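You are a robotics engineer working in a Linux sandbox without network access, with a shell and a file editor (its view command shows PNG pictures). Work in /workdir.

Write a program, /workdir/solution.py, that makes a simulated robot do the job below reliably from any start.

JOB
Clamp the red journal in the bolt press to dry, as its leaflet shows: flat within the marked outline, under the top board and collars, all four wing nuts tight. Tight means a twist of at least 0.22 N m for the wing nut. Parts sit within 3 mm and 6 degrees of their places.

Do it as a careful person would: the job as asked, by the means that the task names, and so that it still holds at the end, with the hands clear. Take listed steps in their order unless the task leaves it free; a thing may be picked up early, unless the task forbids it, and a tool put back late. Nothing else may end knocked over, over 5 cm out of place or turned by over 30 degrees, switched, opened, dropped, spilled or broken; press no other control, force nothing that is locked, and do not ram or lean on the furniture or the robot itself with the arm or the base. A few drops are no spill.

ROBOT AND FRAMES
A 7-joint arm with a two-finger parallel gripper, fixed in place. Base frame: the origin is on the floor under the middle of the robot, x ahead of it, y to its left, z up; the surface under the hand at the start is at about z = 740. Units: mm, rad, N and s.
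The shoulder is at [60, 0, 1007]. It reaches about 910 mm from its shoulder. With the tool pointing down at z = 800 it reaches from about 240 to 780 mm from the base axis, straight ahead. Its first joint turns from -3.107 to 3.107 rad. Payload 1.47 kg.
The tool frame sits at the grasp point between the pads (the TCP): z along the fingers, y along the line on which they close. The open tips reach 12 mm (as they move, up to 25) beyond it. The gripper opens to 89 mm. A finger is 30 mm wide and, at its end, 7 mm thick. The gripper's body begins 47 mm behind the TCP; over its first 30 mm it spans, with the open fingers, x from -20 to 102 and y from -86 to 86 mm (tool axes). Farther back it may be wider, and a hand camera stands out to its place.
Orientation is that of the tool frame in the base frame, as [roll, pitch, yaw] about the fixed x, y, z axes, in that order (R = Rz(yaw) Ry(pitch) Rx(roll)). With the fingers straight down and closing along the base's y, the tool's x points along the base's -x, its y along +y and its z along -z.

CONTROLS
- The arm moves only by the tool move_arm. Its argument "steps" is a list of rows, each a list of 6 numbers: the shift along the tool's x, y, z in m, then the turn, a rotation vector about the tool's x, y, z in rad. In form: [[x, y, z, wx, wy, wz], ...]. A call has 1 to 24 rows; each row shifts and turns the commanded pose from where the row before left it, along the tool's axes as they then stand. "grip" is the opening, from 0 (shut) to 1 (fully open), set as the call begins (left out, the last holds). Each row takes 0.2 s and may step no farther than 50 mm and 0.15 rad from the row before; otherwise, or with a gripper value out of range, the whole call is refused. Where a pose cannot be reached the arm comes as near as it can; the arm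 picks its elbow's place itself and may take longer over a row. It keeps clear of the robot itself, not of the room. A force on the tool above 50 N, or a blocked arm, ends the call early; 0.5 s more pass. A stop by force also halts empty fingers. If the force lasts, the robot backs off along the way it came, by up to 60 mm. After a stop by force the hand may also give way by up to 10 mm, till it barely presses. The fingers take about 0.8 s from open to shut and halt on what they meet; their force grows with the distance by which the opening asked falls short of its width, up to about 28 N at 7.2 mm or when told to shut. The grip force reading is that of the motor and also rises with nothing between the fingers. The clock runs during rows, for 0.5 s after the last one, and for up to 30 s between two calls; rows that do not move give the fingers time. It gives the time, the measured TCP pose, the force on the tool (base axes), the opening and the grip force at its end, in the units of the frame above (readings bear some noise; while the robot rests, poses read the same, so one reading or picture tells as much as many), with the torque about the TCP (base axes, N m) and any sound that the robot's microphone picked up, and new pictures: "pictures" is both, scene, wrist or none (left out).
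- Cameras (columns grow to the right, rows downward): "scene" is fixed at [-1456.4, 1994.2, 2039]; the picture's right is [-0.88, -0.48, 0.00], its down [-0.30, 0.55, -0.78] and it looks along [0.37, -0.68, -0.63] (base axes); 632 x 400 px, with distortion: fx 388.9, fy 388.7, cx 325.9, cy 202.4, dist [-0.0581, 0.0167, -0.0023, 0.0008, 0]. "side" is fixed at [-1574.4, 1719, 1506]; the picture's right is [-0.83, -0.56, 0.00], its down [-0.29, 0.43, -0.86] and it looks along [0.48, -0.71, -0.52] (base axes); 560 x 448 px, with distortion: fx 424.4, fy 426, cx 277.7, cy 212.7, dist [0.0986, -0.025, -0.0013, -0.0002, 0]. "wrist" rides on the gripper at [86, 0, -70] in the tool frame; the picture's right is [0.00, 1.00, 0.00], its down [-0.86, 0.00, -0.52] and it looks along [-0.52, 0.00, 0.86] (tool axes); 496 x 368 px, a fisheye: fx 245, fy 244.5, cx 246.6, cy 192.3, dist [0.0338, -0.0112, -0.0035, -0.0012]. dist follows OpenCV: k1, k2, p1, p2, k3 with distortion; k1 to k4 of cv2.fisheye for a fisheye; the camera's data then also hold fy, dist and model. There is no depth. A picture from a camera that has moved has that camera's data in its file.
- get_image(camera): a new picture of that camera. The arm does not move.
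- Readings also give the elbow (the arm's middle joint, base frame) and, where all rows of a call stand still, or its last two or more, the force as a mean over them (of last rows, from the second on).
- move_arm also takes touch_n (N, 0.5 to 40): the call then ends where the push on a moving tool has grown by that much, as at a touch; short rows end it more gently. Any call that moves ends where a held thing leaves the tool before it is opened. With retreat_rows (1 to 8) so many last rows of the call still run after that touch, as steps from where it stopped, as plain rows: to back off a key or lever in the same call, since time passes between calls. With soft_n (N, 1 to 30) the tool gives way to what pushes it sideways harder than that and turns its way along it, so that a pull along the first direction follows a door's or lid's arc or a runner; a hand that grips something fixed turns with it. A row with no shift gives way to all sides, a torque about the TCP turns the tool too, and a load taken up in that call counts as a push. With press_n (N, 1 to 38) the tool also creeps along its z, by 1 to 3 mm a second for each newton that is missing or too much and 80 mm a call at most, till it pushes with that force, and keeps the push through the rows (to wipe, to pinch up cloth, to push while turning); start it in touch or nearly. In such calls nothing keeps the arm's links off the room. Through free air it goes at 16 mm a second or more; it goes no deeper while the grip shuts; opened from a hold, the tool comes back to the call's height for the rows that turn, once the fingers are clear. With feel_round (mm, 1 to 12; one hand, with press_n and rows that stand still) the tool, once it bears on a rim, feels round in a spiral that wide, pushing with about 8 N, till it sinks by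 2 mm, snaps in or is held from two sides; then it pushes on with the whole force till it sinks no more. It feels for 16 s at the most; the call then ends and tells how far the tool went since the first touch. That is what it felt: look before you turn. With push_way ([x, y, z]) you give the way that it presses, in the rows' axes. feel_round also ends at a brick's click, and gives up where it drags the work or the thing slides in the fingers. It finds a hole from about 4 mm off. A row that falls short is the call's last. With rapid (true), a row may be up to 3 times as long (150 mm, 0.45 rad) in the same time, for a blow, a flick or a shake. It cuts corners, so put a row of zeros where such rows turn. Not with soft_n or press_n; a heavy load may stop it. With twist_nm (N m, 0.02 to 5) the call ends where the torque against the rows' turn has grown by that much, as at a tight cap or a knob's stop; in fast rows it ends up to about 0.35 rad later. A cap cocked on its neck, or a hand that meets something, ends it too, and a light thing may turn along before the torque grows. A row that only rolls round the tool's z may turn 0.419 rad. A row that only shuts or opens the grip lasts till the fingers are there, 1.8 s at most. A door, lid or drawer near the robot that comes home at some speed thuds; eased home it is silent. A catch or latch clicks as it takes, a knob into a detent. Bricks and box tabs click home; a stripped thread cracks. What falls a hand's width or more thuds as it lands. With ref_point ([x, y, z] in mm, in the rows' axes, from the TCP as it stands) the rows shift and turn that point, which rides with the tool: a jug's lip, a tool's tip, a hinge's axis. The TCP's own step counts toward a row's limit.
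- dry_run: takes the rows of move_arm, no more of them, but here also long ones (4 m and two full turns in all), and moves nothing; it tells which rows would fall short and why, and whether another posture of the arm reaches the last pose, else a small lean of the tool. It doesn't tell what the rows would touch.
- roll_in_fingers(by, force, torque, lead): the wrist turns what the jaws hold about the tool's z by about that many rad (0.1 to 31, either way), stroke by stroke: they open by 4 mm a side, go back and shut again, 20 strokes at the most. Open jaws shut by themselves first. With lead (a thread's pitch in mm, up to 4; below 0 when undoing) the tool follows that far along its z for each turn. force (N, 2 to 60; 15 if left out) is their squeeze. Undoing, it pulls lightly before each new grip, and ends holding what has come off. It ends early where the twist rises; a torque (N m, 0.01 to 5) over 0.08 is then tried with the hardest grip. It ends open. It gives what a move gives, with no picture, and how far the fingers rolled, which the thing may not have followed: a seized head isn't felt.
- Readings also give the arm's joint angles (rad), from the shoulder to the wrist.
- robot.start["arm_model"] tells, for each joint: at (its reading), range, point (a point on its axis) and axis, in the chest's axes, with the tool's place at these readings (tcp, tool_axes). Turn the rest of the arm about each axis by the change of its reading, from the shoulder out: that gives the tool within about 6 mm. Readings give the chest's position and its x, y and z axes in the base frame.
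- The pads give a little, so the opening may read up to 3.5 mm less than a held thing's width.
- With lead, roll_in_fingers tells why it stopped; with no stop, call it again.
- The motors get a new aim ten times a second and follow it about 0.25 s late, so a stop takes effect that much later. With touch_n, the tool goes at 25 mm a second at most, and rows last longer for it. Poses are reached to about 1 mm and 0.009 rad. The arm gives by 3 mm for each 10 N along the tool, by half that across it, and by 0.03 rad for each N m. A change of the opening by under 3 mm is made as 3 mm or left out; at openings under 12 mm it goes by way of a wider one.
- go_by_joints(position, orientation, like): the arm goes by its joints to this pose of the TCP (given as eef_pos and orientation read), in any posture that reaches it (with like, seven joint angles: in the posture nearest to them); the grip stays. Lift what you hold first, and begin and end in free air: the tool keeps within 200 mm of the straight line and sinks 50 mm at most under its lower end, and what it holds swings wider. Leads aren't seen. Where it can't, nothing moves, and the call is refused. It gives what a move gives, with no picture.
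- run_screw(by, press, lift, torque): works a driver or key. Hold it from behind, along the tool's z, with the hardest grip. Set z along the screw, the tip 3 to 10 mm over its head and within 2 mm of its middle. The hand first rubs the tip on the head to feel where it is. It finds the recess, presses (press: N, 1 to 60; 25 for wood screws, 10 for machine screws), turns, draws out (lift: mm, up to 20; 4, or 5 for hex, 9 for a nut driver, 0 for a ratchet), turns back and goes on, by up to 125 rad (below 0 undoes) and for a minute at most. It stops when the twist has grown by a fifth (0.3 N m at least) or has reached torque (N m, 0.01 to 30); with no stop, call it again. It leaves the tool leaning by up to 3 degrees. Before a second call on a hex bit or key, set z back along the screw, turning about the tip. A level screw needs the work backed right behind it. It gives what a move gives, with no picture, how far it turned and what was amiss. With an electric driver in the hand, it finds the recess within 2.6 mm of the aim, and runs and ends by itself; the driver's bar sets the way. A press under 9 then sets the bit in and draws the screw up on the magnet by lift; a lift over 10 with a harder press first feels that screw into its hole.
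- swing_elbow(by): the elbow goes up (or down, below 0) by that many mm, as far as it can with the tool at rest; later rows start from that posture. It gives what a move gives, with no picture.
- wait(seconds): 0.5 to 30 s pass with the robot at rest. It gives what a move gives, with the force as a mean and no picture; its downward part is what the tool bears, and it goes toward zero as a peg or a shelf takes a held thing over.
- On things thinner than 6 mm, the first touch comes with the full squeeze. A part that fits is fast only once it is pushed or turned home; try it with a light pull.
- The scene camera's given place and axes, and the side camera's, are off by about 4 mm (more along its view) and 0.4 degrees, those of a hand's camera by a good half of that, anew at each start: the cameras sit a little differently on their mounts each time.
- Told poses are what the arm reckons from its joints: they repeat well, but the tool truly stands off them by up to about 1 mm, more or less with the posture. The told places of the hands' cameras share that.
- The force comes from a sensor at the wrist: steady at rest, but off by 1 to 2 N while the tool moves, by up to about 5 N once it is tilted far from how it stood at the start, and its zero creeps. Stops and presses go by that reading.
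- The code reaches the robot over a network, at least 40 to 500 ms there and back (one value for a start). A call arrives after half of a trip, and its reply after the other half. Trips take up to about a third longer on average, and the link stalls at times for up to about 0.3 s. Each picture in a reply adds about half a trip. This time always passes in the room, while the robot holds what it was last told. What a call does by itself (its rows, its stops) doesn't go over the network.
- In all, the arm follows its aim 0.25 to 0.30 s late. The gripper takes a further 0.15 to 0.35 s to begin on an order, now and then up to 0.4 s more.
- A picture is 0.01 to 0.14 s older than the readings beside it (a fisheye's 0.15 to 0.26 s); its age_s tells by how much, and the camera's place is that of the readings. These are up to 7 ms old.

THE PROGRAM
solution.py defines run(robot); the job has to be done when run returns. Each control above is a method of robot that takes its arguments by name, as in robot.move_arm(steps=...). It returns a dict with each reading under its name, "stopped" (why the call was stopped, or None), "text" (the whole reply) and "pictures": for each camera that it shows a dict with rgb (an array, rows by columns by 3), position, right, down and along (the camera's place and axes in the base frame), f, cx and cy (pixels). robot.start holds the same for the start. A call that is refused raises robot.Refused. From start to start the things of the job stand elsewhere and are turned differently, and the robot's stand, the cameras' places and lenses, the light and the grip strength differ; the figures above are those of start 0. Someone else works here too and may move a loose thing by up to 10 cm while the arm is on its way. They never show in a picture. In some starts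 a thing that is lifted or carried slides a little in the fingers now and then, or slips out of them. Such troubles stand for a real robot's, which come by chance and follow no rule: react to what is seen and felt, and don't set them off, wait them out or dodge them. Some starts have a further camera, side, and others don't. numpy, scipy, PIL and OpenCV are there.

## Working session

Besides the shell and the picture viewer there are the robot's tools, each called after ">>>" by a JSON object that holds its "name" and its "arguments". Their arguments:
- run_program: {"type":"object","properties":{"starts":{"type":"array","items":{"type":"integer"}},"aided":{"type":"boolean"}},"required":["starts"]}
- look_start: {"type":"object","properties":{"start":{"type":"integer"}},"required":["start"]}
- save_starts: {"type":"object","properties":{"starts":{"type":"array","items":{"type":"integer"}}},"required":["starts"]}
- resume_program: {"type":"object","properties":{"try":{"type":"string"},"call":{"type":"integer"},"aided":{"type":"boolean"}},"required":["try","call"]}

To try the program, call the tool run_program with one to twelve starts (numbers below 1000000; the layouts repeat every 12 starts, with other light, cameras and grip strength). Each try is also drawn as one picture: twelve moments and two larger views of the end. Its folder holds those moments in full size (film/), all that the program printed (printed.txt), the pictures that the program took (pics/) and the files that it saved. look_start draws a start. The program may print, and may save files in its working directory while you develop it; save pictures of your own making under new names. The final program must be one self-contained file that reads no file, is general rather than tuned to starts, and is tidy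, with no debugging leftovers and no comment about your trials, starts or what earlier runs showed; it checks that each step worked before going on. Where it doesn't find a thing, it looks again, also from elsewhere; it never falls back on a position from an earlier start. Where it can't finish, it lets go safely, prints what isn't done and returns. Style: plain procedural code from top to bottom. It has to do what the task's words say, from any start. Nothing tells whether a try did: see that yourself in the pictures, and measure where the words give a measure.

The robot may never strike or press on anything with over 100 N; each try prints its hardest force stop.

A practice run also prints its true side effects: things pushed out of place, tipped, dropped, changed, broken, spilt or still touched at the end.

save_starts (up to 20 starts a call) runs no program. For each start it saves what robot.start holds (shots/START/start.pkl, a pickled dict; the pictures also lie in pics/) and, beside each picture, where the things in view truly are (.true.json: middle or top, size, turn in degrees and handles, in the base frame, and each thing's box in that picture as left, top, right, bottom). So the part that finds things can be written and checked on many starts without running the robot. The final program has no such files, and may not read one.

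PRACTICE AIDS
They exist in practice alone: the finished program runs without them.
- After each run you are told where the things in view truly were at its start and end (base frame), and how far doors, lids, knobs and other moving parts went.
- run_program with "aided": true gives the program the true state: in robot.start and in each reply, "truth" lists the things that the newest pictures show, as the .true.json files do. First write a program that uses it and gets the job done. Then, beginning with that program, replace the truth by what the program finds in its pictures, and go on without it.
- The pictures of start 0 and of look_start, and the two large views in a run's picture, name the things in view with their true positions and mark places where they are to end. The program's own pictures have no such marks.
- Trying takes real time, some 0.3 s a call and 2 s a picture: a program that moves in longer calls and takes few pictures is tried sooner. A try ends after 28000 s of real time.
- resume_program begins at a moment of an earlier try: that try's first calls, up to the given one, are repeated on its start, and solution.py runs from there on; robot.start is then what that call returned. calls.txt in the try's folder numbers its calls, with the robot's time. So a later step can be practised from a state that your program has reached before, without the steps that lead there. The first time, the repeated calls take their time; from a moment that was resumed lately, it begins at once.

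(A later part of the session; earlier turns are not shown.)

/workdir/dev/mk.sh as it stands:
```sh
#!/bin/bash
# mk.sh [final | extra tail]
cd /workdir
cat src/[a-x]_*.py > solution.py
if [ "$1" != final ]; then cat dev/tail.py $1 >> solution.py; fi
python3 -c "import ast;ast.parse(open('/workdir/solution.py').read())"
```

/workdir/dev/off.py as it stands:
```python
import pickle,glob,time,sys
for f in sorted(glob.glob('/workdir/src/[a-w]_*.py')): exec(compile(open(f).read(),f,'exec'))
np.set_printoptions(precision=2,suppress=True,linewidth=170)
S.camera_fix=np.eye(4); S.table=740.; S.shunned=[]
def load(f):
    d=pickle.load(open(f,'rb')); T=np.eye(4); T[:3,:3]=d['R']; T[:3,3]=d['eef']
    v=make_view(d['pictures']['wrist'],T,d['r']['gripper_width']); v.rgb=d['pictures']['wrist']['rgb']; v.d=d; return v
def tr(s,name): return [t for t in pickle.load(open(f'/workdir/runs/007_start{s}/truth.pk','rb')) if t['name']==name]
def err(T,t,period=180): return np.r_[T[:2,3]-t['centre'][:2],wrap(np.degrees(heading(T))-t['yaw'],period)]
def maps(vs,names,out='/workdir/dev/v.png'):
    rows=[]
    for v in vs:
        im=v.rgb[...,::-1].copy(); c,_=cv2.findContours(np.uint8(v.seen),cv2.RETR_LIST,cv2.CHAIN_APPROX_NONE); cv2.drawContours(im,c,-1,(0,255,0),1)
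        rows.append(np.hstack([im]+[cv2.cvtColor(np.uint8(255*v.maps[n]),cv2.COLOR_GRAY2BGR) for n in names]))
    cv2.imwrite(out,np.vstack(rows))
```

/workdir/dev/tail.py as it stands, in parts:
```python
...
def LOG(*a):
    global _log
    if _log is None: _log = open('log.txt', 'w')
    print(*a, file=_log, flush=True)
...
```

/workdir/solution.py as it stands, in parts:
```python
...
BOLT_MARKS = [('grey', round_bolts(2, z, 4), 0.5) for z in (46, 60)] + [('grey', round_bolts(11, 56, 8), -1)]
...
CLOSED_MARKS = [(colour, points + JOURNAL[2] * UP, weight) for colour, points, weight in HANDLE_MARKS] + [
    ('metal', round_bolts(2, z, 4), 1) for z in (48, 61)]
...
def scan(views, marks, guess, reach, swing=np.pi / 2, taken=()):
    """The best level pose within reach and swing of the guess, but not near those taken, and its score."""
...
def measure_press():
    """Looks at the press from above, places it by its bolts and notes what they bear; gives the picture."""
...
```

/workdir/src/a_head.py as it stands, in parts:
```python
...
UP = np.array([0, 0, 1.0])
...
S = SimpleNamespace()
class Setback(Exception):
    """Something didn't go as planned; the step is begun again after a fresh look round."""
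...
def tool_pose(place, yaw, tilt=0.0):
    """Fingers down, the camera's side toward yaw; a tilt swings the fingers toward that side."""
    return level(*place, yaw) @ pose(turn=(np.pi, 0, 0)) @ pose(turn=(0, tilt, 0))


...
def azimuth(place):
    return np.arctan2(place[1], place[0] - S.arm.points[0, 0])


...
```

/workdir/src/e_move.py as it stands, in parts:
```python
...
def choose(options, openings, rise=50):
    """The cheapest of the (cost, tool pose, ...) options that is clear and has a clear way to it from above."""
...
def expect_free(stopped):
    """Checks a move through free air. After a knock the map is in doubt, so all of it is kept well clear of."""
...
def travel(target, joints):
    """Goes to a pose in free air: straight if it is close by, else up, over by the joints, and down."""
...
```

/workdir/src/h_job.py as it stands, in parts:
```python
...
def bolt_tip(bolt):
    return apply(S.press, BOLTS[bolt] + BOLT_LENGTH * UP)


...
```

View /workdir/dev/v.png

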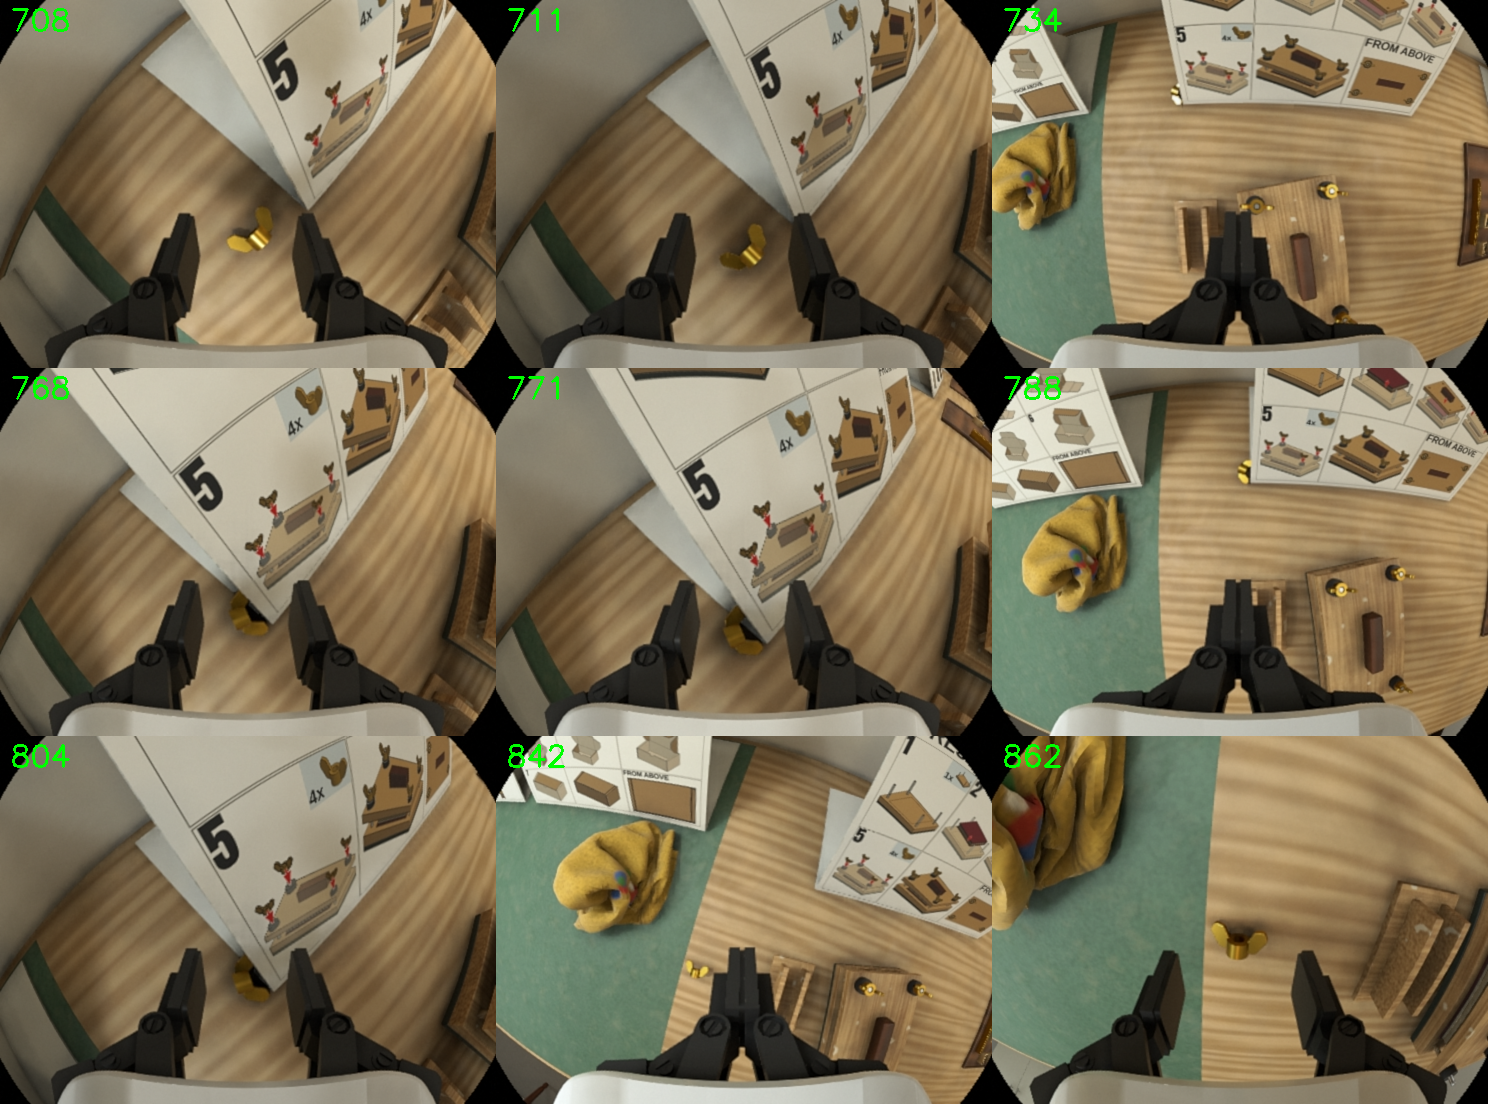

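```bash
cd /workdir && dev/mk.sh && echo built
```

```text
built
```

>>> {"name": "run_program", "arguments": {"starts": [420]}}

```text
start 420: the program ran to its end; ended at 1862 s after 952 calls; force stops 0; side effects: none; picture: runs/031_start420/film.png
truly, at the start (base frame, mm): bolt press middle [549.0, -85.0, 790.0], turned 12.0 degrees; red journal middle [565.0, 76.0, 801.0], turned 176.0 degrees; top board middle [549.0, -314.0, 762.0], turned -152.0 degrees; black collar middle [380.0, -33.0, 746.0], turned -26.0 degrees; black collar middle [738.0, 62.0, 746.0], turned 89.0 degrees; black collar middle [365.0, 69.0, 746.0], turned 100.0 degrees; black collar middle [767.0, 137.0, 746.0], turned 74.0 degrees; wing nut middle [531.0, 172.0, 748.0], turned -68.0 degrees; wing nut middle [594.0, 180.0, 748.0], turned 38.0 degrees; wing nut middle [700.0, 114.0, 748.0], turned -154.0 degrees; wing nut middle [691.0, 226.0, 748.0], turned -135.0 degrees; book rest middle [565.0, 76.0, 760.0], turned -94.0 degrees
truly, at the end (base frame, mm): bolt press middle [548.0, -85.0, 790.0], turned 12.0 degrees; red journal middle [548.0, -85.0, 786.0], turned -168.0 degrees; top board middle [549.0, -84.0, 820.0], turned 12.0 degrees; black collar middle [631.0, -19.0, 820.0], turned -17.0 degrees; black collar middle [466.0, -150.0, 820.0], turned 83.0 degrees; black collar middle [650.0, -112.0, 820.0], turned 76.0 degrees; black collar middle [447.0, -56.0, 820.0], turned 62.0 degrees; wing nut middle [466.0, -151.0, 837.0], turned -126.0 degrees; wing nut middle [650.0, -113.0, 837.0], turned 66.0 degrees; wing nut middle [631.0, -19.0, 837.0], turned -107.0 degrees; wing nut middle [447.0, -57.0, 837.0], turned -112.0 degrees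; book rest middle [565.0, 76.0, 760.0], turned -94.0 degrees; press leaflet middle [882.0, -106.0, 873.0], turned -90.0 degrees; brass rule middle [595.0, -530.0, 756.0], turned 0.0 degrees
The journal is clamped and all four wing nuts are tight.
```

```bash
cd /workdir && cat > dev/stress3.py <<'E'
_mount = mount; _k = [0]; _ok = [False]
def mount(bolt, *a):
    _ok[0] = not _ok[0]
    if _ok[0]:
        _k[0] += 1
        tool, q = choose([(0, tool_pose(bolt_tip(bolt) + 70 * UP, azimuth(bolt_tip(bolt))))], [], 0); travel(tool, q)
        LOG('TEST knock'); expect_free('the force on the tool passed its limit')
    return _mount(bolt, *a)
_fh = free_hand
def free_hand():
    if S.knocks >= 4: raise Setback('TEST no way')
    return _fh()
E
dev/mk.sh dev/stress3.py
```

```text
(no output)
```

>>> {"name": "run_program", "arguments": {"starts": [420,413]}}

```text
start 420: the program ran to its end; ended at 667 s after 360 calls; force stops 0; side effects: none; picture: runs/032_start420/film.png
truly, at the start (base frame, mm): bolt press middle [549.0, -85.0, 790.0], turned 12.0 degrees; red journal middle [565.0, 76.0, 801.0], turned 176.0 degrees; top board middle [549.0, -314.0, 762.0], turned -152.0 degrees; black collar middle [380.0, -33.0, 746.0], turned -26.0 degrees; black collar middle [738.0, 62.0, 746.0], turned 89.0 degrees; black collar middle [365.0, 69.0, 746.0], turned 100.0 degrees; black collar middle [767.0, 137.0, 746.0], turned 74.0 degrees; wing nut middle [531.0, 172.0, 748.0], turned -68.0 degrees; wing nut middle [594.0, 180.0, 748.0], turned 38.0 degrees; wing nut middle [700.0, 114.0, 748.0], turned -154.0 degrees; wing nut middle [691.0, 226.0, 748.0], turned -135.0 degrees; book rest middle [565.0, 76.0, 760.0], turned -94.0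 degrees
truly, at the end (base frame, mm): bolt press middle [550.0, -85.0, 790.0], turned 11.0 degrees; red journal middle [550.0, -85.0, 786.0], turned -168.0 degrees; top board middle [551.0, -85.0, 820.0], turned 11.0 degrees; black collar middle [383.0, -66.0, 751.0], turned 175.0 degrees; black collar middle [651.0, -114.0, 820.0], turned 88.0 degrees; black collar middle [633.0, -19.0, 820.0], turned 86.0 degrees; black collar middle [467.0, -150.0, 820.0], turned 17.0 degrees; wing nut middle [531.0, 172.0, 748.0], turned -68.0 degrees; wing nut middle [594.0, 180.0, 748.0], turned 38.0 degrees; wing nut middle [700.0, 114.0, 748.0], turned -154.0 degrees; wing nut middle [691.0, 226.0, 748.0], turned -135.0 degrees; book rest middle [565.0, 76.0, 760.0], turned -94.0 degrees
Setback: the hand met something.
Setback: the hand met something.
Setback: the hand met something.
Setback: the hand met something.
Not done: putting on all collars; putting on all wing nuts; tightening the wing nuts.

start 413: the program ran to its end; ended at 775 s after 426 calls; force stops 0; side effects: none; picture: runs/032_start413/film.png
truly, at the start (base frame, mm): bolt press middle [554.0, -126.0, 790.0], turned 100.0 degrees; red journal middle [615.0, 55.0, 801.0], turned -180.0 degrees; top board middle [591.0, -388.0, 762.0], turned 13.0 degrees; black collar middle [723.0, -146.0, 746.0], turned -101.0 degrees; black collar middle [408.0, -29.0, 746.0], turned 166.0 degrees; black collar middle [650.0, 146.0, 746.0], turned -58.0 degrees; black collar middle [724.0, 0.0, 746.0], turned -49.0 degrees; wing nut middle [603.0, 129.0, 748.0], turned -78.0 degrees; wing nut middle [515.0, 153.0, 748.0], turned -52.0 degrees; wing nut middle [714.0, 202.0, 748.0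], turned 25.0 degrees; book rest middle [615.0, 55.0, 760.0], turned -90.0 degrees
truly, at the end (base frame, mm): bolt press middle [554.0, -126.0, 790.0], turned 100.0 degrees; red journal middle [554.0, -126.0, 786.0], turned 100.0 degrees; top board middle [555.0, -126.0, 820.0], turned 101.0 degrees; black collar middle [659.0, -139.0, 746.0], turned 10.0 degrees; black collar middle [619.0, -210.0, 820.0], turned 137.0 degrees; black collar middle [490.0, -42.0, 820.0], turned -87.0 degrees; black collar middle [524.0, -227.0, 820.0], turned -56.0 degrees; wing nut middle [875.0, 129.0, 748.0], turned -2.0 degrees; wing nut middle [603.0, 129.0, 748.0], turned -78.0 degrees; wing nut middle [515.0, 153.0, 748.0], turned -52.0 degrees; wing nut middle [714.0, 202.0, 748.0], turned 25.0 degrees; book rest middle [615.0, 55.0, 760.0], turned -90.0 degrees; press leaflet middle [891.0, -142.0, 873.0], turned -80.0 degrees
Setback: the hand met something.
Setback: the hand met something.
Setback: the hand met something.
Setback: the hand met something.
Not done: putting on all collars; putting on all wing nuts; tightening the wing nuts.
```

```bash
cd /workdir && grep -A14 "TEST knock" runs/032_start420/log.txt | cut -c1-170 | head -18; echo ...; tail -8 runs/032_start420/log.txt | cut -c1-170; dev/mk.sh final && diff dev/final_v1.py solution.py; awk 'length>120{print FILENAME": "FNR" "length}' solution.py
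```

```text
TEST knock
put_collar_on SETBACK the hand met something
work SETBACK the hand met something
  #133 249.9 shut<free_hand<free_hand n1 (grip=0.00) [630.0, -19.3, 908.5] y-1.8 F[-0.1, -0.1, -0.2] Tz0.0 w24.0/28  
  #134 252.3 feel_to<free_hand<free_hand n8 (touch_n=6) [630.6, -19.8, 938.8] y-1.8 F[-0.1, 0.1, 0.0] Tz0.0 w24.0/28  
  #135 254.3 go_by_joints<swing_to<travel n0  [379.3, -33.8, 936.8] y16.7 F[0.1, 0.1, 0.2] Tz0.0 w24.0/28 q[-0.1  -0.48  0.    2.59  0.    1.04 -0.4 ] 
  #136 255.9 move_to<travel<set_down n4  [380.1, -33.7, 817.2] y16.7 F[-0.1, -0.1, 0.2] Tz-0.01 w24.0/28  
  #137 258.4 feel_to<set_down<free_hand n9 (touch_n=4) [379.2, -33.4, 776.7] y16.6 F[0.2, 0.1, 0.2] Tz0.0 w24.0/28  
  #138 261.3 feel_to<set_down<free_hand n24 (touch_n=3) [379.9, -33.8, 767.1] y16.6 F[-0.1, 0.0, 0.6] Tz0.0 w24.0/28  stopped in row 11: the force on the tool changed by 
  #139 262.6 feel_to<set_down<free_hand n24 (touch_n=3) [379.8, -33.8, 767.1] y16.6 F[-0.1, 0.1, 0.4] Tz0.0 w24.0/28  stopped in row 3: the force on the tool changed by a
  #140 263.9 open_to<let_go<set_down n1 (grip=0.45) [379.8, -33.8, 767.1] y16.6 F[-0.2, 0.1, 0.1] Tz0.0 w40.0/0  
  #141 265.3 move_to<let_go<set_down n3  [379.3, -33.7, 811.9] y16.6 F[-0.1, 0.1, -0.1] Tz0.0 w40.0/0  
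free_hand () -> <379.9 -33.9 739.5 y-0.0 z1.00> cpu0.0
  #142 266.9 open_to<survey<take_stock n1 (grip=0.00) [379.2, -33.7, 811.7] y16.6 F[0.0, -0.1, 0.2] Tz-0.01 w0.0/23  
  #143 268.6 move_to<travel<look_from n4  [378.9, -34.2, 935.1] y16.6 F[0.1, 0.0, 0.1] Tz0.0 w0.0/23  
--
TEST knock
put_collar_on SETBACK the hand met something
...
put_collar_on SETBACK the hand met something
work SETBACK the hand met something
  #356 657.0 feel_to<let_go_here n24 (touch_n=4) [446.3, -56.5, 866.3] y-8.3 F[-0.1, -0.5, 0.8] Tz0.0 w23.6/27  stopped in row 13: the force on the tool changed by as muc
  #357 658.2 feel_to<let_go_here n24 (touch_n=4) [446.6, -56.6, 866.3] y-8.3 F[-0.2, -0.3, 0.3] Tz0.0 w23.6/27  stopped in row 2: the force on the tool changed by as much
  #358 659.8 open_to<let_go_here n1 (grip=0.45) [446.3, -56.5, 866.3] y-8.3 F[-0.2, -0.2, 0.3] Tz0.0 w39.6/0  
  #359 665.5 feel_to<let_go_here n24 (touch_n=15) [445.9, -56.8, 957.7] y-8.3 F[0.0, -0.5, 0.2] Tz0.0 w39.6/0  
  #360 666.6 feel_to<let_go_here n2 (touch_n=15) [446.0, -56.8, 965.0] y-8.3 F[0.0, -0.4, 0.0] Tz0.0 w39.6/0  
END 666.6
44c44
< CLUTTER_HEIGHT, SWING_HEIGHT = 75, 170
---
> CLUTTER_HEIGHT, BLIND_HEIGHT, SWING_HEIGHT = 75, 115, 170
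366c366
<     ('metal', round_bolts(2, z, 4), 1) for z in (48, 61)]
---
>     ('metal', round_bolts(2, z, 4), 1) for z in (48, 61)] + [('white', frame_points(80, 55, BOARD_TOP), -2)]
432a433,438
> def locate_in_depth(view, marks, guess, rises):
>     """Places a thing whose height isn't sure either, trying it at several heights over the guess."""
>     rough = [scan([view], marks, raised(guess, rise), 14, 0.05)[0] for rise in rises]
>     return max((refine([view], marks, T, (1, 1, 2, 0, 0, 0.01)) for T in rough), key=lambda fit: fit[1])
> 
> 
466,467c472,473
<         rough, _ = scan([view], OUTLINE_MARKS, press, 14, 0.06)
<         pixels.append(project(view, apply(refine([view], OUTLINE_MARKS, rough, (1, 1, 2, 0, 0, 0.01))[0], corners)))
---
>         outline, _ = locate_in_depth(view, OUTLINE_MARKS, press, range(-12, 13, 3))
>         pixels.append(project(view, apply(outline, corners)))
670,671c676,682
< def move_to(target, step=35):
<     if send(rows_to(target, step)):
---
> def expect_free(stopped):
>     """Checks a move through free air. After a knock the map is in doubt, so all of it is kept well clear of."""
>     if stopped and 'held thing' in stopped:
>         raise Setback('the held thing left the fingers')
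>     if stopped:
>         S.knocks += 1
>         S.heights = np.maximum(S.heights, S.table + BLIND_HEIGHT)
674a686,689
> def move_to(target, step=35):
>     expect_free(send(rows_to(target, step)))
> 
> 
678c693
<         send(rows_to(target, 25) + [STILL])
---
>         expect_free(send(rows_to(target, 25) + [STILL]))
759,760c774
<     if note(reply):
<         raise Setback('the arm was stopped on its way')
---
>     expect_free(note(reply))
836c850
<         place = find(views, CLOSED_MARKS, height, 2.5, 'press')
---
>         place = find(views, CLOSED_MARKS, height, 3.7, 'press')
890c904,908
<     S.press, _ = scan([view], CLOSED_MARKS if S.board_on else BOLT_MARKS, S.press, 20, 0.2)
---
>     marks, least = (CLOSED_MARKS, 4) if S.board_on else (BOLT_MARKS, 0.45)
>     press, score = scan([view], marks, S.press, 20, 0.2)
>     if score < least:
>         raise Setback("the press isn't where it was")
>     S.press = press
970c988
<     if miss > 0.5:
---
>     if miss > 0.3:
1384,1387c1402
<     view, board = look(), S.tool @ S.held.grip
<     rough = [scan([view], HOLE_MARKS, raised(board, -sunk), 14, 0.05)[0] for sunk in range(-6, 13, 3)]
<     board, score = max((refine([view], HOLE_MARKS, guess, (1, 1, 2, 0, 0, 0.01)) for guess in rough),
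<                        key=lambda fit: fit[1])
---
>     board, score = locate_in_depth(look(), HOLE_MARKS, S.tool @ S.held.grip, range(-12, 7, 3))
1561c1576
<                    shunned=[], pushed=False, chance=np.random.default_rng(0))
---
>                    shunned=[], knocks=0, pushed=False, chance=np.random.default_rng(0))
1565c1580
<     S.heights = np.full((len(MAP_X), len(MAP_Y)), S.table + 115, np.float32)
---
>     S.heights = np.full((len(MAP_X), len(MAP_Y)), S.table + BLIND_HEIGHT, np.float32)
1573c1588
<             return put_aside() if S.held.kind in MIDDLES else set_down(S.held.origin, S.held.joints)
---
>             return put_aside() if S.held.kind in MIDDLES and free_spots() else set_down(S.held.origin, S.held.joints)
1579a1595,1602
> def let_go_here():
>     """The last resort: lowers what is held onto whatever lies below, lets go and lifts the hand."""
>     if S.held:
>         feel_to(raised(S.tool, S.table - S.tool[2, 3]))
>         open_to(S.held.opening)
>     feel_to(raised(S.tool, 100), force=15)
> 
> 
1624c1647
<     while fruitless < 20:
---
>     while fruitless < 20 and S.knocks < 4:
1638c1661
<         print('The hand could not be moved clear.')
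---
>         let_go_here()
```

```bash
cd /workdir && cat > dev/t54.py <<'E'
exec(open('/workdir/dev/off.py').read())
import os
R={True:[],False:[]}
for d in sys.argv[1:]:
    for f in sorted(glob.glob(d+'/v*measure_press.pkl')):
        v=load(f); P=v.d; S.camera_fix=P['fix']
        R[P['board_on']].append((round(float(scan([v],CLOSED_MARKS if P['board_on'] else BOLT_MARKS,P['press'],20,.2)[1]),2),f[-42:-18]))
for k in R: print(k,len(R[k]),sorted(R[k])[:6])
E
(python3 dev/t54.py runs/02[0-5]_start* > /tmp/a.txt 2>&1 & python3 dev/t54.py runs/02[6-8]_start* runs/01[678]_start* > /tmp/b.txt 2>&1; wait); cat /tmp/a.txt /tmp/b.txt; cp solution.py dev/final_v2.py
```

```text
True 592 [(4.49, 'runs/020_start122/v0972'), (4.56, 'runs/020_start122/v0976'), (4.58, 'runs/020_start122/v1006'), (4.59, 'runs/020_start122/v0869'), (4.64, 'runs/024_start140/v0920'), (4.64, 'runs/024_start140/v0924')]
False 91 [(0.74, 'runs/025_start151/v0085'), (0.76, 'runs/025_start151/v0061'), (0.76, 'runs/025_start151/v0073'), (0.77, 'runs/020_start127/v0063'), (0.85, 'runs/024_start132/v0061'), (0.85, 'runs/024_start132/v0081')]
True 679 [(4.6, 'runs/027_start178/v0711'), (4.62, 'runs/027_start178/v0678'), (4.63, 'runs/018_start6/v0970'), (4.65, 'runs/016_start2/v0938'), (4.65, 'runs/017_start5/v0990'), (4.65, 'runs/026_start158/v0811')]
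False 149 [(0.7, 'runs/016_start7/v0081'), (0.75, 'runs/016_start0/v0063'), (0.75, 'runs/028_start187/v0061'), (0.76, 'runs/028_start187/v0073'), (0.76, 'runs/028_start187/v0085'), (0.77, 'runs/017_start0/v0072')]
```

```bash
cd /workdir && dev/mk.sh final && cmp solution.py dev/final_v2.py && echo "clean build in place" && ls runs | tail -3 && df -h /workdir | tail -1
```

```text
clean build in place
031_start420
032_start413
032_start420
/dev/vda        252G   12G   70G  14% /
```

>>> {"name": "run_program", "arguments": {"starts": [500,501,502,503,504,505,506,507,508,509,510,511]}}

```text
start 500: the program ran to its end; ended at 2153 s after 1114 calls; force stops 0; side effects: none; picture: runs/033_start500/film.png
truly, at the start (base frame, mm): bolt press middle [464.0, 5.0, 790.0], turned 56.0 degrees; red journal middle [602.0, 208.0, 801.0], turned 155.0 degrees; top board middle [459.0, -228.0, 762.0], turned -170.0 degrees; black collar middle [581.0, 322.0, 746.0], turned 46.0 degrees; black collar middle [715.0, 321.0, 746.0], turned 37.0 degrees; black collar middle [666.0, 327.0, 746.0], turned -82.0 degrees; black collar middle [675.0, 16.0, 746.0], turned 26.0 degrees; wing nut middle [335.0, 282.0, 748.0], turned -55.0 degrees; wing nut middle [710.0, 65.0, 748.0], turned -164.0 degrees; wing nut middle [410.0, 270.0, 748.0], turned 40.0 degrees; wing nut middle [423.0, 200.0, 748.0], turned 68.0 degrees; book rest middle [602.0, 208.0, 760.0], turned -115.0 degrees
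truly, at the end (base frame, mm): bolt press middle [463.0, 5.0, 790.0], turned 55.0 degrees; red journal middle [464.0, 6.0, 786.0], turned 55.0 degrees; top board middle [463.0, 5.0, 820.0], turned -125.0 degrees; black collar middle [450.0, -99.0, 820.0], turned 27.0 degrees; black collar middle [371.0, -45.0, 820.0], turned 46.0 degrees; black collar middle [556.0, 56.0, 820.0], turned -85.0 degrees; black collar middle [478.0, 110.0, 820.0], turned 58.0 degrees; wing nut middle [370.0, -45.0, 837.0], turned -112.0 degrees; wing nut middle [449.0, -99.0, 837.0], turned -118.0 degrees; wing nut middle [556.0, 56.0, 837.0], turned 83.0 degrees; wing nut middle [477.0, 110.0, 837.0], turned -86.0 degrees; book rest middle [602.0, 208.0, 760.0], turned -115.0 degrees; press leaflet middle [848.0, 28.0, 873.0], turned -91.0 degrees
Setback: the fingers didn't close on the board.
The journal is clamped and all four wing nuts are tight.

start 501: the program ran to its end; ended at 2028 s after 1151 calls; force stops 0; side effects: none; picture: runs/033_start501/film.png
truly, at the start (base frame, mm): bolt press middle [545.0, -87.0, 790.0], turned 11.0 degrees; red journal middle [568.0, 66.0, 801.0], turned -177.0 degrees; top board middle [508.0, -309.0, 762.0], turned -155.0 degrees; black collar middle [664.0, 179.0, 746.0], turned 18.0 degrees; black collar middle [749.0, 76.0, 746.0], turned 164.0 degrees; black collar middle [720.0, 25.0, 746.0], turned 79.0 degrees; wing nut middle [495.0, 156.0, 748.0], turned -114.0 degrees; wing nut middle [431.0, 79.0, 748.0], turned -138.0 degrees; wing nut middle [516.0, 233.0, 748.0], turned -32.0 degrees; wing nut middle [806.0, 131.0, 748.0], turned 88.0 degrees; book rest middle [568.0, 66.0, 760.0], turned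 -87.0 degrees
truly, at the end (base frame, mm): bolt press middle [545.0, -86.0, 790.0], turned 11.0 degrees; red journal middle [544.0, -85.0, 786.0], turned -170.0 degrees; top board middle [544.0, -85.0, 820.0], turned -169.0 degrees; black collar middle [444.0, -57.0, 820.0], turned 17.0 degrees; black collar middle [646.0, -115.0, 820.0], turned 126.0 degrees; black collar middle [629.0, -21.0, 820.0], turned 75.0 degrees; black collar middle [462.0, -150.0, 820.0], turned -23.0 degrees; wing nut middle [461.0, -151.0, 837.0], turned 57.0 degrees; wing nut middle [628.0, -21.0, 837.0], turned -124.0 degrees; wing nut middle [646.0, -115.0, 837.0], turned 62.0 degrees; wing nut middle [443.0, -57.0, 837.0], turned 69.0 degrees; book rest middle [568.0, 66.0, 760.0], turned -87.0 degrees; press leaflet middle [882.0, -120.0, 873.0], turned -90.0 degrees; brass rule middle [595.0, -530.0, 756.0], turned 0.0 degrees
Setback: the board slipped in the fingers.
Setback: the nut slipped in the fingers.
Setback: the nut slipped in the fingers.
Setback: the nut slipped in the fingers.
The journal is clamped and all four wing nuts are tight.

start 502: the program ran to its end; ended at 1918 s after 1032 calls; force stops 0; side effects: none; picture: runs/033_start502/film.png
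truly, at the start (base frame, mm): bolt press middle [609.0, -184.0, 790.0], turned -126.0 degrees; red journal middle [590.0, 14.0, 801.0], turned -176.0 degrees; top board middle [676.0, -425.0, 762.0], turned -166.0 degrees; black collar middle [407.0, -50.0, 746.0], turned 125.0 degrees; black collar middle [600.0, 119.0, 746.0], turned 25.0 degrees; black collar middle [773.0, -79.0, 746.0], turned 167.0 degrees; black collar middle [536.0, 95.0, 746.0], turned -129.0 degrees; wing nut middle [461.0, 177.0, 748.0], turned -62.0 degrees; wing nut middle [706.0, -7.0, 748.0], turned 169.0 degrees
truly, at the end (base frame, mm): bolt press middle [608.0, -184.0, 790.0], turned -126.0 degrees; red journal middle [607.0, -184.0, 786.0], turned 54.0 degrees; top board middle [608.0, -183.0, 820.0], turned -126.0 degrees; black collar middle [703.0, -136.0, 820.0], turned 130.0 degrees; black collar middle [515.0, -231.0, 820.0], turned 7.0 degrees; black collar middle [626.0, -79.0, 820.0], turned 152.0 degrees; black collar middle [591.0, -288.0, 820.0], turned -148.0 degrees; wing nut middle [514.0, -231.0, 837.0], turned -130.0 degrees; wing nut middle [702.0, -136.0, 837.0], turned 64.0 degrees; wing nut middle [625.0, -80.0, 837.0], turned 69.0 degrees; wing nut middle [591.0, -288.0, 837.0], turned 48.0 degrees; book rest middle [590.0, 14.0, 760.0], turned -86.0 degrees; press leaflet middle [932.0, -170.0, 873.0], turned -90.0 degrees
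Setback: the fingers didn't close on the collar.
The journal is clamped and all four wing nuts are tight.

start 503: the program ran to its end; ended at 1846 s after 1015 calls; force stops 0; side effects: none; picture: runs/033_start503/film.png
truly, at the start (base frame, mm): bolt press middle [540.0, -170.0, 790.0], turned -90.0 degrees; red journal middle [550.0, 7.0, 801.0], turned -179.0 degrees; top board middle [616.0, -395.0, 762.0], turned -163.0 degrees; black collar middle [399.0, -163.0, 746.0], turned -82.0 degrees; black collar middle [442.0, 33.0, 746.0], turned -44.0 degrees; black collar middle [375.0, 5.0, 746.0], turned 67.0 degrees; black collar middle [657.0, -79.0, 746.0], turned 42.0 degrees; wing nut middle [728.0, 166.0, 748.0], turned -44.0 degrees; wing nut middle [636.0, 87.0, 748.0], turned 73.0 degrees; wing nut middle [699.0, 89.0, 748.0], turned -158.0 degrees; wing nut middle [721.0, -16.0, 748.0], turned -119.0 degrees; book rest middle [550.0, 7.0, 760.0], turned -89.0 degrees
truly, at the end (base frame, mm): bolt press middle [539.0, -169.0, 790.0], turned -90.0 degrees; red journal middle [540.0, -168.0, 786.0], turned -89.0 degrees; top board middle [539.0, -168.0, 820.0], turned -90.0 degrees; black collar middle [586.0, -263.0, 820.0], turned -73.0 degrees; black collar middle [491.0, -263.0, 820.0], turned -60.0 degrees; black collar middle [587.0, -75.0, 820.0], turned 55.0 degrees; black collar middle [490.0, -75.0, 820.0], turned 65.0 degrees; wing nut middle [491.0, -263.0, 837.0], turned -135.0 degrees; wing nut middle [587.0, -263.0, 837.0], turned -127.0 degrees; wing nut middle [491.0, -75.0, 837.0], turned -113.0 degrees; wing nut middle [587.0, -75.0, 837.0], turned -112.0 degrees; book rest middle [550.0,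 7.0, 760.0], turned -89.0 degrees; press leaflet middle [882.0, -170.0, 873.0], turned -90.0 degrees
Setback: the nut slipped in the fingers.
Setback: the nut slipped in the fingers.
Setback: the nut isn't where it was.
The journal is clamped and all four wing nuts are tight.

start 504: the program ran to its end; ended at 2136 s after 1236 calls; force stops 0; side effects: none; picture: runs/033_start504/film.png
truly, at the start (base frame, mm): bolt press middle [549.0, -85.0, 790.0], turned 12.0 degrees; red journal middle [565.0, 76.0, 801.0], turned 176.0 degrees; top board middle [549.0, -314.0, 762.0], turned -152.0 degrees; black collar middle [380.0, -33.0, 746.0], turned -26.0 degrees; black collar middle [738.0, 62.0, 746.0], turned 89.0 degrees; black collar middle [365.0, 69.0, 746.0], turned 100.0 degrees; black collar middle [767.0, 137.0, 746.0], turned 74.0 degrees; wing nut middle [531.0, 172.0, 748.0], turned -68.0 degrees; wing nut middle [594.0, 180.0, 748.0], turned 38.0 degrees; wing nut middle [691.0, 226.0, 748.0], turned -135.0 degrees; book rest middle [565.0, 76.0, 760.0], turned -94.0 degrees
truly, at the end (base frame, mm): bolt press middle [549.0, -85.0, 790.0], turned 12.0 degrees; red journal middle [549.0, -85.0, 786.0], turned -168.0 degrees; top board middle [550.0, -84.0, 820.0], turned -168.0 degrees; black collar middle [631.0, -19.0, 820.0], turned -17.0 degrees; black collar middle [652.0, -113.0, 820.0], turned 93.0 degrees; black collar middle [467.0, -150.0, 820.0], turned 49.0 degrees; black collar middle [448.0, -57.0, 820.0], turned 63.0 degrees; wing nut middle [448.0, -57.0, 837.0], turned -112.0 degrees; wing nut middle [467.0, -151.0, 837.0], turned 55.0 degrees; wing nut middle [632.0, -19.0, 837.0], turned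 -102.0 degrees; wing nut middle [651.0, -113.0, 837.0], turned 68.0 degrees; book rest middle [565.0, 76.0, 760.0], turned -94.0 degrees; press leaflet middle [882.0, -106.0, 873.0], turned -90.0 degrees; brass rule middle [595.0, -530.0, 756.0], turned 0.0 degrees
truly, parts that move: brown mailer right front ear turns from 90 (shut) to 0 (open) degrees: -0 at the start, -0 to -0 on the way, -0 at the end
Setback: the fingers didn't close on the board.
Setback: the nut slipped in the fingers.
Setback: the nut slipped in the fingers.
Setback: the nut slipped in the fingers.
Setback: the fingers didn't close on the nut.
Setback: the nut slipped in the fingers.
The journal is clamped and all four wing nuts are tight.

start 505: the program ran to its end; ended at 1810 s after 987 calls; force stops 0; side effects: none; picture: runs/033_start505/film.png
truly, at the start (base frame, mm): bolt press middle [597.0, -27.0, 790.0], turned -89.0 degrees; red journal middle [620.0, 154.0, 801.0], turned -177.0 degrees; top board middle [526.0, -282.0, 762.0], turned 174.0 degrees; black collar middle [781.0, 238.0, 746.0], turned -29.0 degrees; black collar middle [483.0, -92.0, 746.0], turned 126.0 degrees; black collar middle [730.0, -57.0, 746.0], turned 78.0 degrees; wing nut middle [404.0, 156.0, 748.0], turned 140.0 degrees; wing nut middle [382.0, 71.0, 748.0], turned -99.0 degrees; wing nut middle [495.0, 79.0, 748.0], turned 95.0 degrees; book rest middle [620.0, 154.0, 760.0], turned -87.0 degrees; yellow painting t-shirt middle [716.0, 490.0, 775.0], its own corners (two of the hem, then the upper outer ends) [[796.0, 486.0, 742.0], [721.0, 467.0, 741.0], [699.0, 589.0, 741.0], [777.0, 417.0, 743.0]], the middle of its top edge [624.0, 543.0, 742.0], 17% lying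 open
truly, at the end (base frame, mm): bolt press middle [597.0, -27.0, 790.0], turned -89.0 degrees; red journal middle [597.0, -26.0, 786.0], turned 91.0 degrees; top board middle [598.0, -27.0, 820.0], turned -89.0 degrees; black collar middle [644.0, 68.0, 820.0], turned 4.0 degrees; black collar middle [551.0, -123.0, 820.0], turned 62.0 degrees; black collar middle [647.0, -120.0, 820.0], turned 102.0 degrees; black collar middle [548.0, 66.0, 820.0], turned 78.0 degrees; wing nut middle [643.0, 68.0, 837.0], turned -96.0 degrees; wing nut middle [547.0, 66.0, 837.0], turned -97.0 degrees; wing nut middle [551.0, -122.0, 837.0], turned 64.0 degrees; wing nut middle [647.0, -120.0, 837.0], turned -113.0 degrees; book rest middle [620.0, 154.0, 760.0], turned -87.0 degrees; press leaflet middle [931.0, -10.0, 873.0], turned -90.0 degrees
The journal is clamped and all four wing nuts are tight.

start 506: the program ran to its end; ended at 1917 s after 1044 calls; force stops 0; side effects: none; picture: runs/033_start506/film.png
truly, at the start (base frame, mm): bolt press middle [531.0, -202.0, 790.0], turned 16.0 degrees; red journal middle [547.0, 2.0, 801.0], turned -177.0 degrees; top board middle [633.0, -430.0, 762.0], turned 170.0 degrees; black collar middle [700.0, 98.0, 746.0], turned 106.0 degrees; black collar middle [780.0, -119.0, 746.0], turned -74.0 degrees; black collar middle [723.0, -166.0, 746.0], turned 90.0 degrees; black collar middle [760.0, 34.0, 746.0], turned 161.0 degrees; wing nut middle [354.0, 43.0, 748.0], turned -156.0 degrees; wing nut middle [612.0, 141.0, 751.0], turned 38.0 degrees; wing nut middle [855.0, 63.0, 748.0], turned -2.0 degrees; wing nut middle [671.0, 11.0, 748.0], turned 90.0 degrees; book rest middle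 [547.0, 2.0, 760.0], turned -87.0 degrees; yellow painting t-shirt middle [716.0, 340.0, 775.0], its own corners (two of the hem, then the upper outer ends) [[796.0, 336.0, 742.0], [721.0, 317.0, 741.0], [699.0, 439.0, 741.0], [777.0, 267.0, 743.0]], the middle of its top edge [624.0, 393.0, 742.0], 17% lying open
truly, at the end (base frame, mm): bolt press middle [530.0, -201.0, 790.0], turned 16.0 degrees; red journal middle [529.0, -201.0, 786.0], turned -164.0 degrees; top board middle [530.0, -202.0, 820.0], turned -164.0 degrees; black collar middle [427.0, -181.0, 820.0], turned 91.0 degrees; black collar middle [454.0, -273.0, 820.0], turned -84.0 degrees; black collar middle [607.0, -129.0, 820.0], turned 72.0 degrees; black collar middle [634.0, -222.0, 820.0], turned 112.0 degrees; wing nut middle [453.0, -274.0, 837.0], turned -137.0 degrees; wing nut middle [633.0, -221.0, 837.0], turned 56.0 degrees; wing nut middle [426.0, -182.0, 837.0], turned 50.0 degrees; wing nut middle [607.0, -129.0, 837.0], turned -119.0 degrees; book rest middle [547.0, 2.0, 760.0], turned -87.0 degrees; brass rule middle [645.0, -580.0, 756.0], turned 0.0 degrees; letter e type middle [555.0, -630.0, 756.0], turned -86.0 degrees; letter a type middle [623.0, -630.0, 756.0], turned -88.0 degrees; press leaflet middle [927.0, -194.0, 873.0], turned -88.0 degrees
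The journal is clamped and all four wing nuts are tight.

start 507: the program ran to its end; ended at 1860 s after 1012 calls; force stops 0; side effects: none; picture: runs/033_start507/film.png
truly, at the start (base frame, mm): bolt press middle [539.0, -162.0, 790.0], turned -173.0 degrees; red journal middle [528.0, 35.0, 801.0], turned 157.0 degrees; top board middle [530.0, -391.0, 762.0], turned -146.0 degrees; black collar middle [363.0, -99.0, 746.0], turned -9.0 degrees; black collar middle [377.0, 17.0, 746.0], turned 144.0 degrees; black collar middle [706.0, -53.0, 746.0], turned -149.0 degrees; black collar middle [704.0, -110.0, 746.0], turned -123.0 degrees; wing nut middle [693.0, 8.0, 748.0], turned -21.0 degrees; wing nut middle [635.0, -51.0, 748.0], turned -176.0 degrees; wing nut middle [575.0, 167.0, 748.0], turned -113.0 degrees; wing nut middle [731.0, 123.0, 748.0], turned 144.0 degrees; book rest middle [528.0, 35.0, 760.0], turned -113.0 degrees
truly, at the end (base frame, mm): bolt press middle [538.0, -161.0, 790.0], turned -173.0 degrees; red journal middle [538.0, -160.0, 786.0], turned -173.0 degrees; top board middle [539.0, -160.0, 820.0], turned 7.0 degrees; black collar middle [451.0, -220.0, 820.0], turned -49.0 degrees; black collar middle [438.0, -125.0, 820.0], turned 116.0 degrees; black collar middle [638.0, -197.0, 820.0], turned -158.0 degrees; black collar middle [626.0, -101.0, 820.0], turned 171.0 degrees; wing nut middle [451.0, -220.0, 837.0], turned 49.0 degrees; wing nut middle [625.0, -101.0, 837.0], turned -132.0 degrees; wing nut middle [638.0, -196.0, 837.0], turned 60.0 degrees; wing nut middle [439.0, -125.0, 837.0], turned 58.0 degrees; book rest middle [528.0, 35.0, 760.0], turned -113.0 degrees; press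 leaflet middle [863.0, -127.0, 873.0], turned -91.0 degrees; brass rule middle [595.0, -580.0, 756.0], turned 0.0 degrees; letter e type middle [505.0, -630.0, 756.0], turned -86.0 degrees; letter a type middle [573.0, -630.0, 756.0], turned -88.0 degrees
The journal is clamped and all four wing nuts are tight.

start 508: the program ran to its end; ended at 2105 s after 1039 calls; force stops 0; side effects: none; picture: runs/033_start508/film.png
truly, at the start (base frame, mm): bolt press middle [455.0, -123.0, 790.0], turned -177.0 degrees; red journal middle [575.0, 20.0, 801.0], turned 179.0 degrees; top board middle [547.0, -391.0, 762.0], turned -14.0 degrees; black collar middle [370.0, 31.0, 746.0], turned 20.0 degrees; black collar middle [655.0, -76.0, 746.0], turned 101.0 degrees; black collar middle [313.0, 6.0, 746.0], turned -34.0 degrees; black collar middle [424.0, 12.0, 746.0], turned 19.0 degrees; wing nut middle [628.0, -132.0, 748.0], turned 116.0 degrees; wing nut middle [744.0, 148.0, 748.0], turned -100.0 degrees; wing nut middle [476.0, 140.0, 748.0], turned 147.0 degrees; wing nut middle [653.0, -208.0, 748.0], turned -98.0 degrees; book rest middle [575.0, 20.0, 760.0], turned -91.0 degrees
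truly, at the end (base frame, mm): bolt press middle [455.0, -123.0, 790.0], turned -177.0 degrees; red journal middle [456.0, -121.0, 786.0], turned -177.0 degrees; top board middle [457.0, -124.0, 820.0], turned 3.0 degrees; black collar middle [365.0, -176.0, 820.0], turned -77.0 degrees; black collar middle [359.0, -80.0, 820.0], turned 119.0 degrees; black collar middle [552.0, -165.0, 820.0], turned -64.0 degrees; black collar middle [547.0, -70.0, 820.0], turned -9.0 degrees; wing nut middle [547.0, -70.0, 837.0], turned -108.0 degrees; wing nut middle [359.0, -80.0, 837.0], turned -119.0 degrees; wing nut middle [552.0, -166.0, 837.0], turned -119.0 degrees; wing nut middle [364.0, -175.0, 837.0], turned -135.0 degrees; book rest middle [575.0, 20.0, 760.0], turned -91.0 degrees; press leaflet middle [860.0, -229.0, 873.0], turned -86.0 degrees
The journal is clamped and all four wing nuts are tight.

start 509: the program ran to its end; ended at 2197 s after 1106 calls; force stops 0; side effects: none; picture: runs/033_start509/film.png
truly, at the start (base frame, mm): bolt press middle [554.0, -127.0, 790.0], turned 100.0 degrees; red journal middle [615.0, 55.0, 801.0], turned 180.0 degrees; top board middle [591.0, -388.0, 762.0], turned 13.0 degrees; black collar middle [723.0, -146.0, 746.0], turned -101.0 degrees; black collar middle [408.0, -29.0, 746.0], turned 166.0 degrees; black collar middle [651.0, 145.0, 746.0], turned -58.0 degrees; black collar middle [724.0, 0.0, 746.0], turned -49.0 degrees; wing nut middle [875.0, 129.0, 748.0], turned -2.0 degrees; wing nut middle [603.0, 129.0, 748.0], turned -78.0 degrees; wing nut middle [515.0, 153.0, 748.0], turned -52.0 degrees; wing nut middle [714.0, 202.0, 748.0], turned 25.0 degrees; yellow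 painting t-shirt middle [716.0, 390.0, 775.0], its own corners (two of the hem, then the upper outer ends) [[797.0, 385.0, 742.0], [721.0, 367.0, 741.0], [700.0, 488.0, 741.0], [777.0, 317.0, 743.0]], the middle of its top edge [624.0, 443.0, 742.0], 17% lying open
truly, at the end (base frame, mm): bolt press middle [553.0, -126.0, 790.0], turned 100.0 degrees; red journal middle [553.0, -126.0, 786.0], turned 100.0 degrees; top board middle [554.0, -127.0, 820.0], turned 100.0 degrees; black collar middle [617.0, -210.0, 820.0], turned -86.0 degrees; black collar middle [489.0, -43.0, 820.0], turned 93.0 degrees; black collar middle [583.0, -26.0, 820.0], turned -157.0 degrees; black collar middle [522.0, -227.0, 820.0], turned -108.0 degrees; wing nut middle [583.0, -25.0, 837.0], turned 75.0 degrees; wing nut middle [617.0, -210.0, 837.0], turned -124.0 degrees; wing nut middle [489.0, -42.0, 837.0], turned 72.0 degrees; wing nut middle [522.0, -227.0, 837.0], turned 51.0 degrees; book rest middle [615.0, 55.0, 760.0], turned -90.0 degrees; press leaflet middle [894.0, -136.0, 873.0], turned -82.0 degrees
Setback: the fingers didn't close on the collar.
Setback: the nut slipped in the fingers.
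Setback: the nut slipped in the fingers.
The journal is clamped and all four wing nuts are tight.

start 510: the program ran to its end; ended at 1929 s after 1046 calls; force stops 0; side effects: none; picture: runs/033_start510/film.png
truly, at the start (base frame, mm): bolt press middle [571.0, 29.0, 790.0], turned -92.0 degrees; red journal middle [574.0, 226.0, 801.0], turned 144.0 degrees; top board middle [498.0, -222.0, 762.0], turned -21.0 degrees; black collar middle [362.0, 27.0, 746.0], turned 135.0 degrees; black collar middle [841.0, 348.0, 746.0], turned -126.0 degrees; black collar middle [683.0, 243.0, 746.0], turned 37.0 degrees; wing nut middle [729.0, 94.0, 748.0], turned -148.0 degrees; wing nut middle [399.0, 231.0, 748.0], turned 75.0 degrees; wing nut middle [736.0, -105.0, 748.0], turned -22.0 degrees; letter e type middle [505.0, -430.0, 756.0], turned -86.0 degrees; brass rule middle [595.0, -380.0, 756.0], turned 0.0 degrees; letter y type middle [505.0, -484.0, 756.0], turned -90.0 degrees; letter a type middle [573.0, -430.0, 756.0], turned -88.0 degrees; letter g type middle [573.0, -484.0, 756.0], turned -95.0 degrees; letter d type middle [505.0, -538.0, 756.0], turned -90.0 degrees; type tray middle [610.0, -460.0, 746.0], turned -90.0 degrees
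truly, at the end (base frame, mm): bolt press middle [571.0, 29.0, 790.0], turned -92.0 degrees; red journal middle [571.0, 30.0, 786.0], turned 88.0 degrees; top board middle [571.0, 29.0, 820.0], turned 88.0 degrees; black collar middle [616.0, -66.0, 820.0], turned 136.0 degrees; black collar middle [520.0, -63.0, 820.0], turned -131.0 degrees; black collar middle [623.0, 121.0, 820.0], turned 53.0 degrees; black collar middle [527.0, 125.0, 820.0], turned 25.0 degrees; wing nut middle [616.0, -67.0, 837.0], turned -128.0 degrees; wing nut middle [622.0, 121.0, 837.0], turned -90.0 degrees; wing nut middle [526.0, 124.0, 837.0], turned 89.0 degrees; wing nut middle [520.0, -64.0, 837.0], turned -113.0 degrees; book rest middle [574.0, 225.0, 760.0], turned -126.0 degrees; press leaflet middle [879.0, 62.0, 873.0], turned -90.0 degrees; brass rule middle [595.0, -380.0, 756.0], turned 0.0 degrees
Setback: the nut slipped in the fingers.
Setback: the nut slipped in the fingers.
The journal is clamped and all four wing nuts are tight.

start 511: the program ran to its end; ended at 2063 s after 1031 calls; force stops 0; side effects: none; picture: runs/033_start511/film.png
truly, at the start (base frame, mm): bolt press middle [623.0, -171.0, 790.0], turned -161.0 degrees; red journal middle [566.0, 2.0, 801.0], turned -175.0 degrees; top board middle [500.0, -410.0, 762.0], turned 36.0 degrees; black collar middle [731.0, -5.0, 746.0], turned -73.0 degrees; black collar middle [480.0, 164.0, 746.0], turned -60.0 degrees; black collar middle [764.0, 164.0, 746.0], turned -104.0 degrees; black collar middle [363.0, -103.0, 746.0], turned 27.0 degrees; wing nut middle [549.0, 94.0, 748.0], turned 35.0 degrees; wing nut middle [831.0, 91.0, 748.0], turned -12.0 degrees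; wing nut middle [306.0, 71.0, 748.0], turned -12.0 degrees; wing nut middle [651.0, 129.0, 748.0], turned 171.0 degrees; book rest middle [566.0, 2.0, 760.0], turned -85.0 degrees
truly, at the end (base frame, mm): bolt press middle [622.0, -170.0, 790.0], turned -161.0 degrees; red journal middle [623.0, -170.0, 786.0], turned -161.0 degrees; top board middle [623.0, -170.0, 820.0], turned -161.0 degrees; black collar middle [549.0, -246.0, 820.0], turned -91.0 degrees; black collar middle [517.0, -155.0, 820.0], turned -79.0 degrees; black collar middle [727.0, -184.0, 820.0], turned -108.0 degrees; black collar middle [696.0, -94.0, 820.0], turned 47.0 degrees; wing nut middle [695.0, -94.0, 837.0], turned 69.0 degrees; wing nut middle [726.0, -185.0, 837.0], turned -117.0 degrees; wing nut middle [518.0, -155.0, 837.0], turned -122.0 degrees; wing nut middle [549.0, -246.0, 837.0], turned 52.0 degrees; press leaflet middle [876.0, -177.0, 873.0], turned -90.0 degrees; book rest middle [566.0, 2.0, 760.0], turned -85.0 degrees; brass rule middle [595.0, -580.0, 756.0], turned 0.0 degrees; letter a type middle [573.0, -630.0, 756.0], turned -88.0 degrees
Setback: the fingers didn't close on the collar.
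The journal is clamped and all four wing nuts are tight.
```

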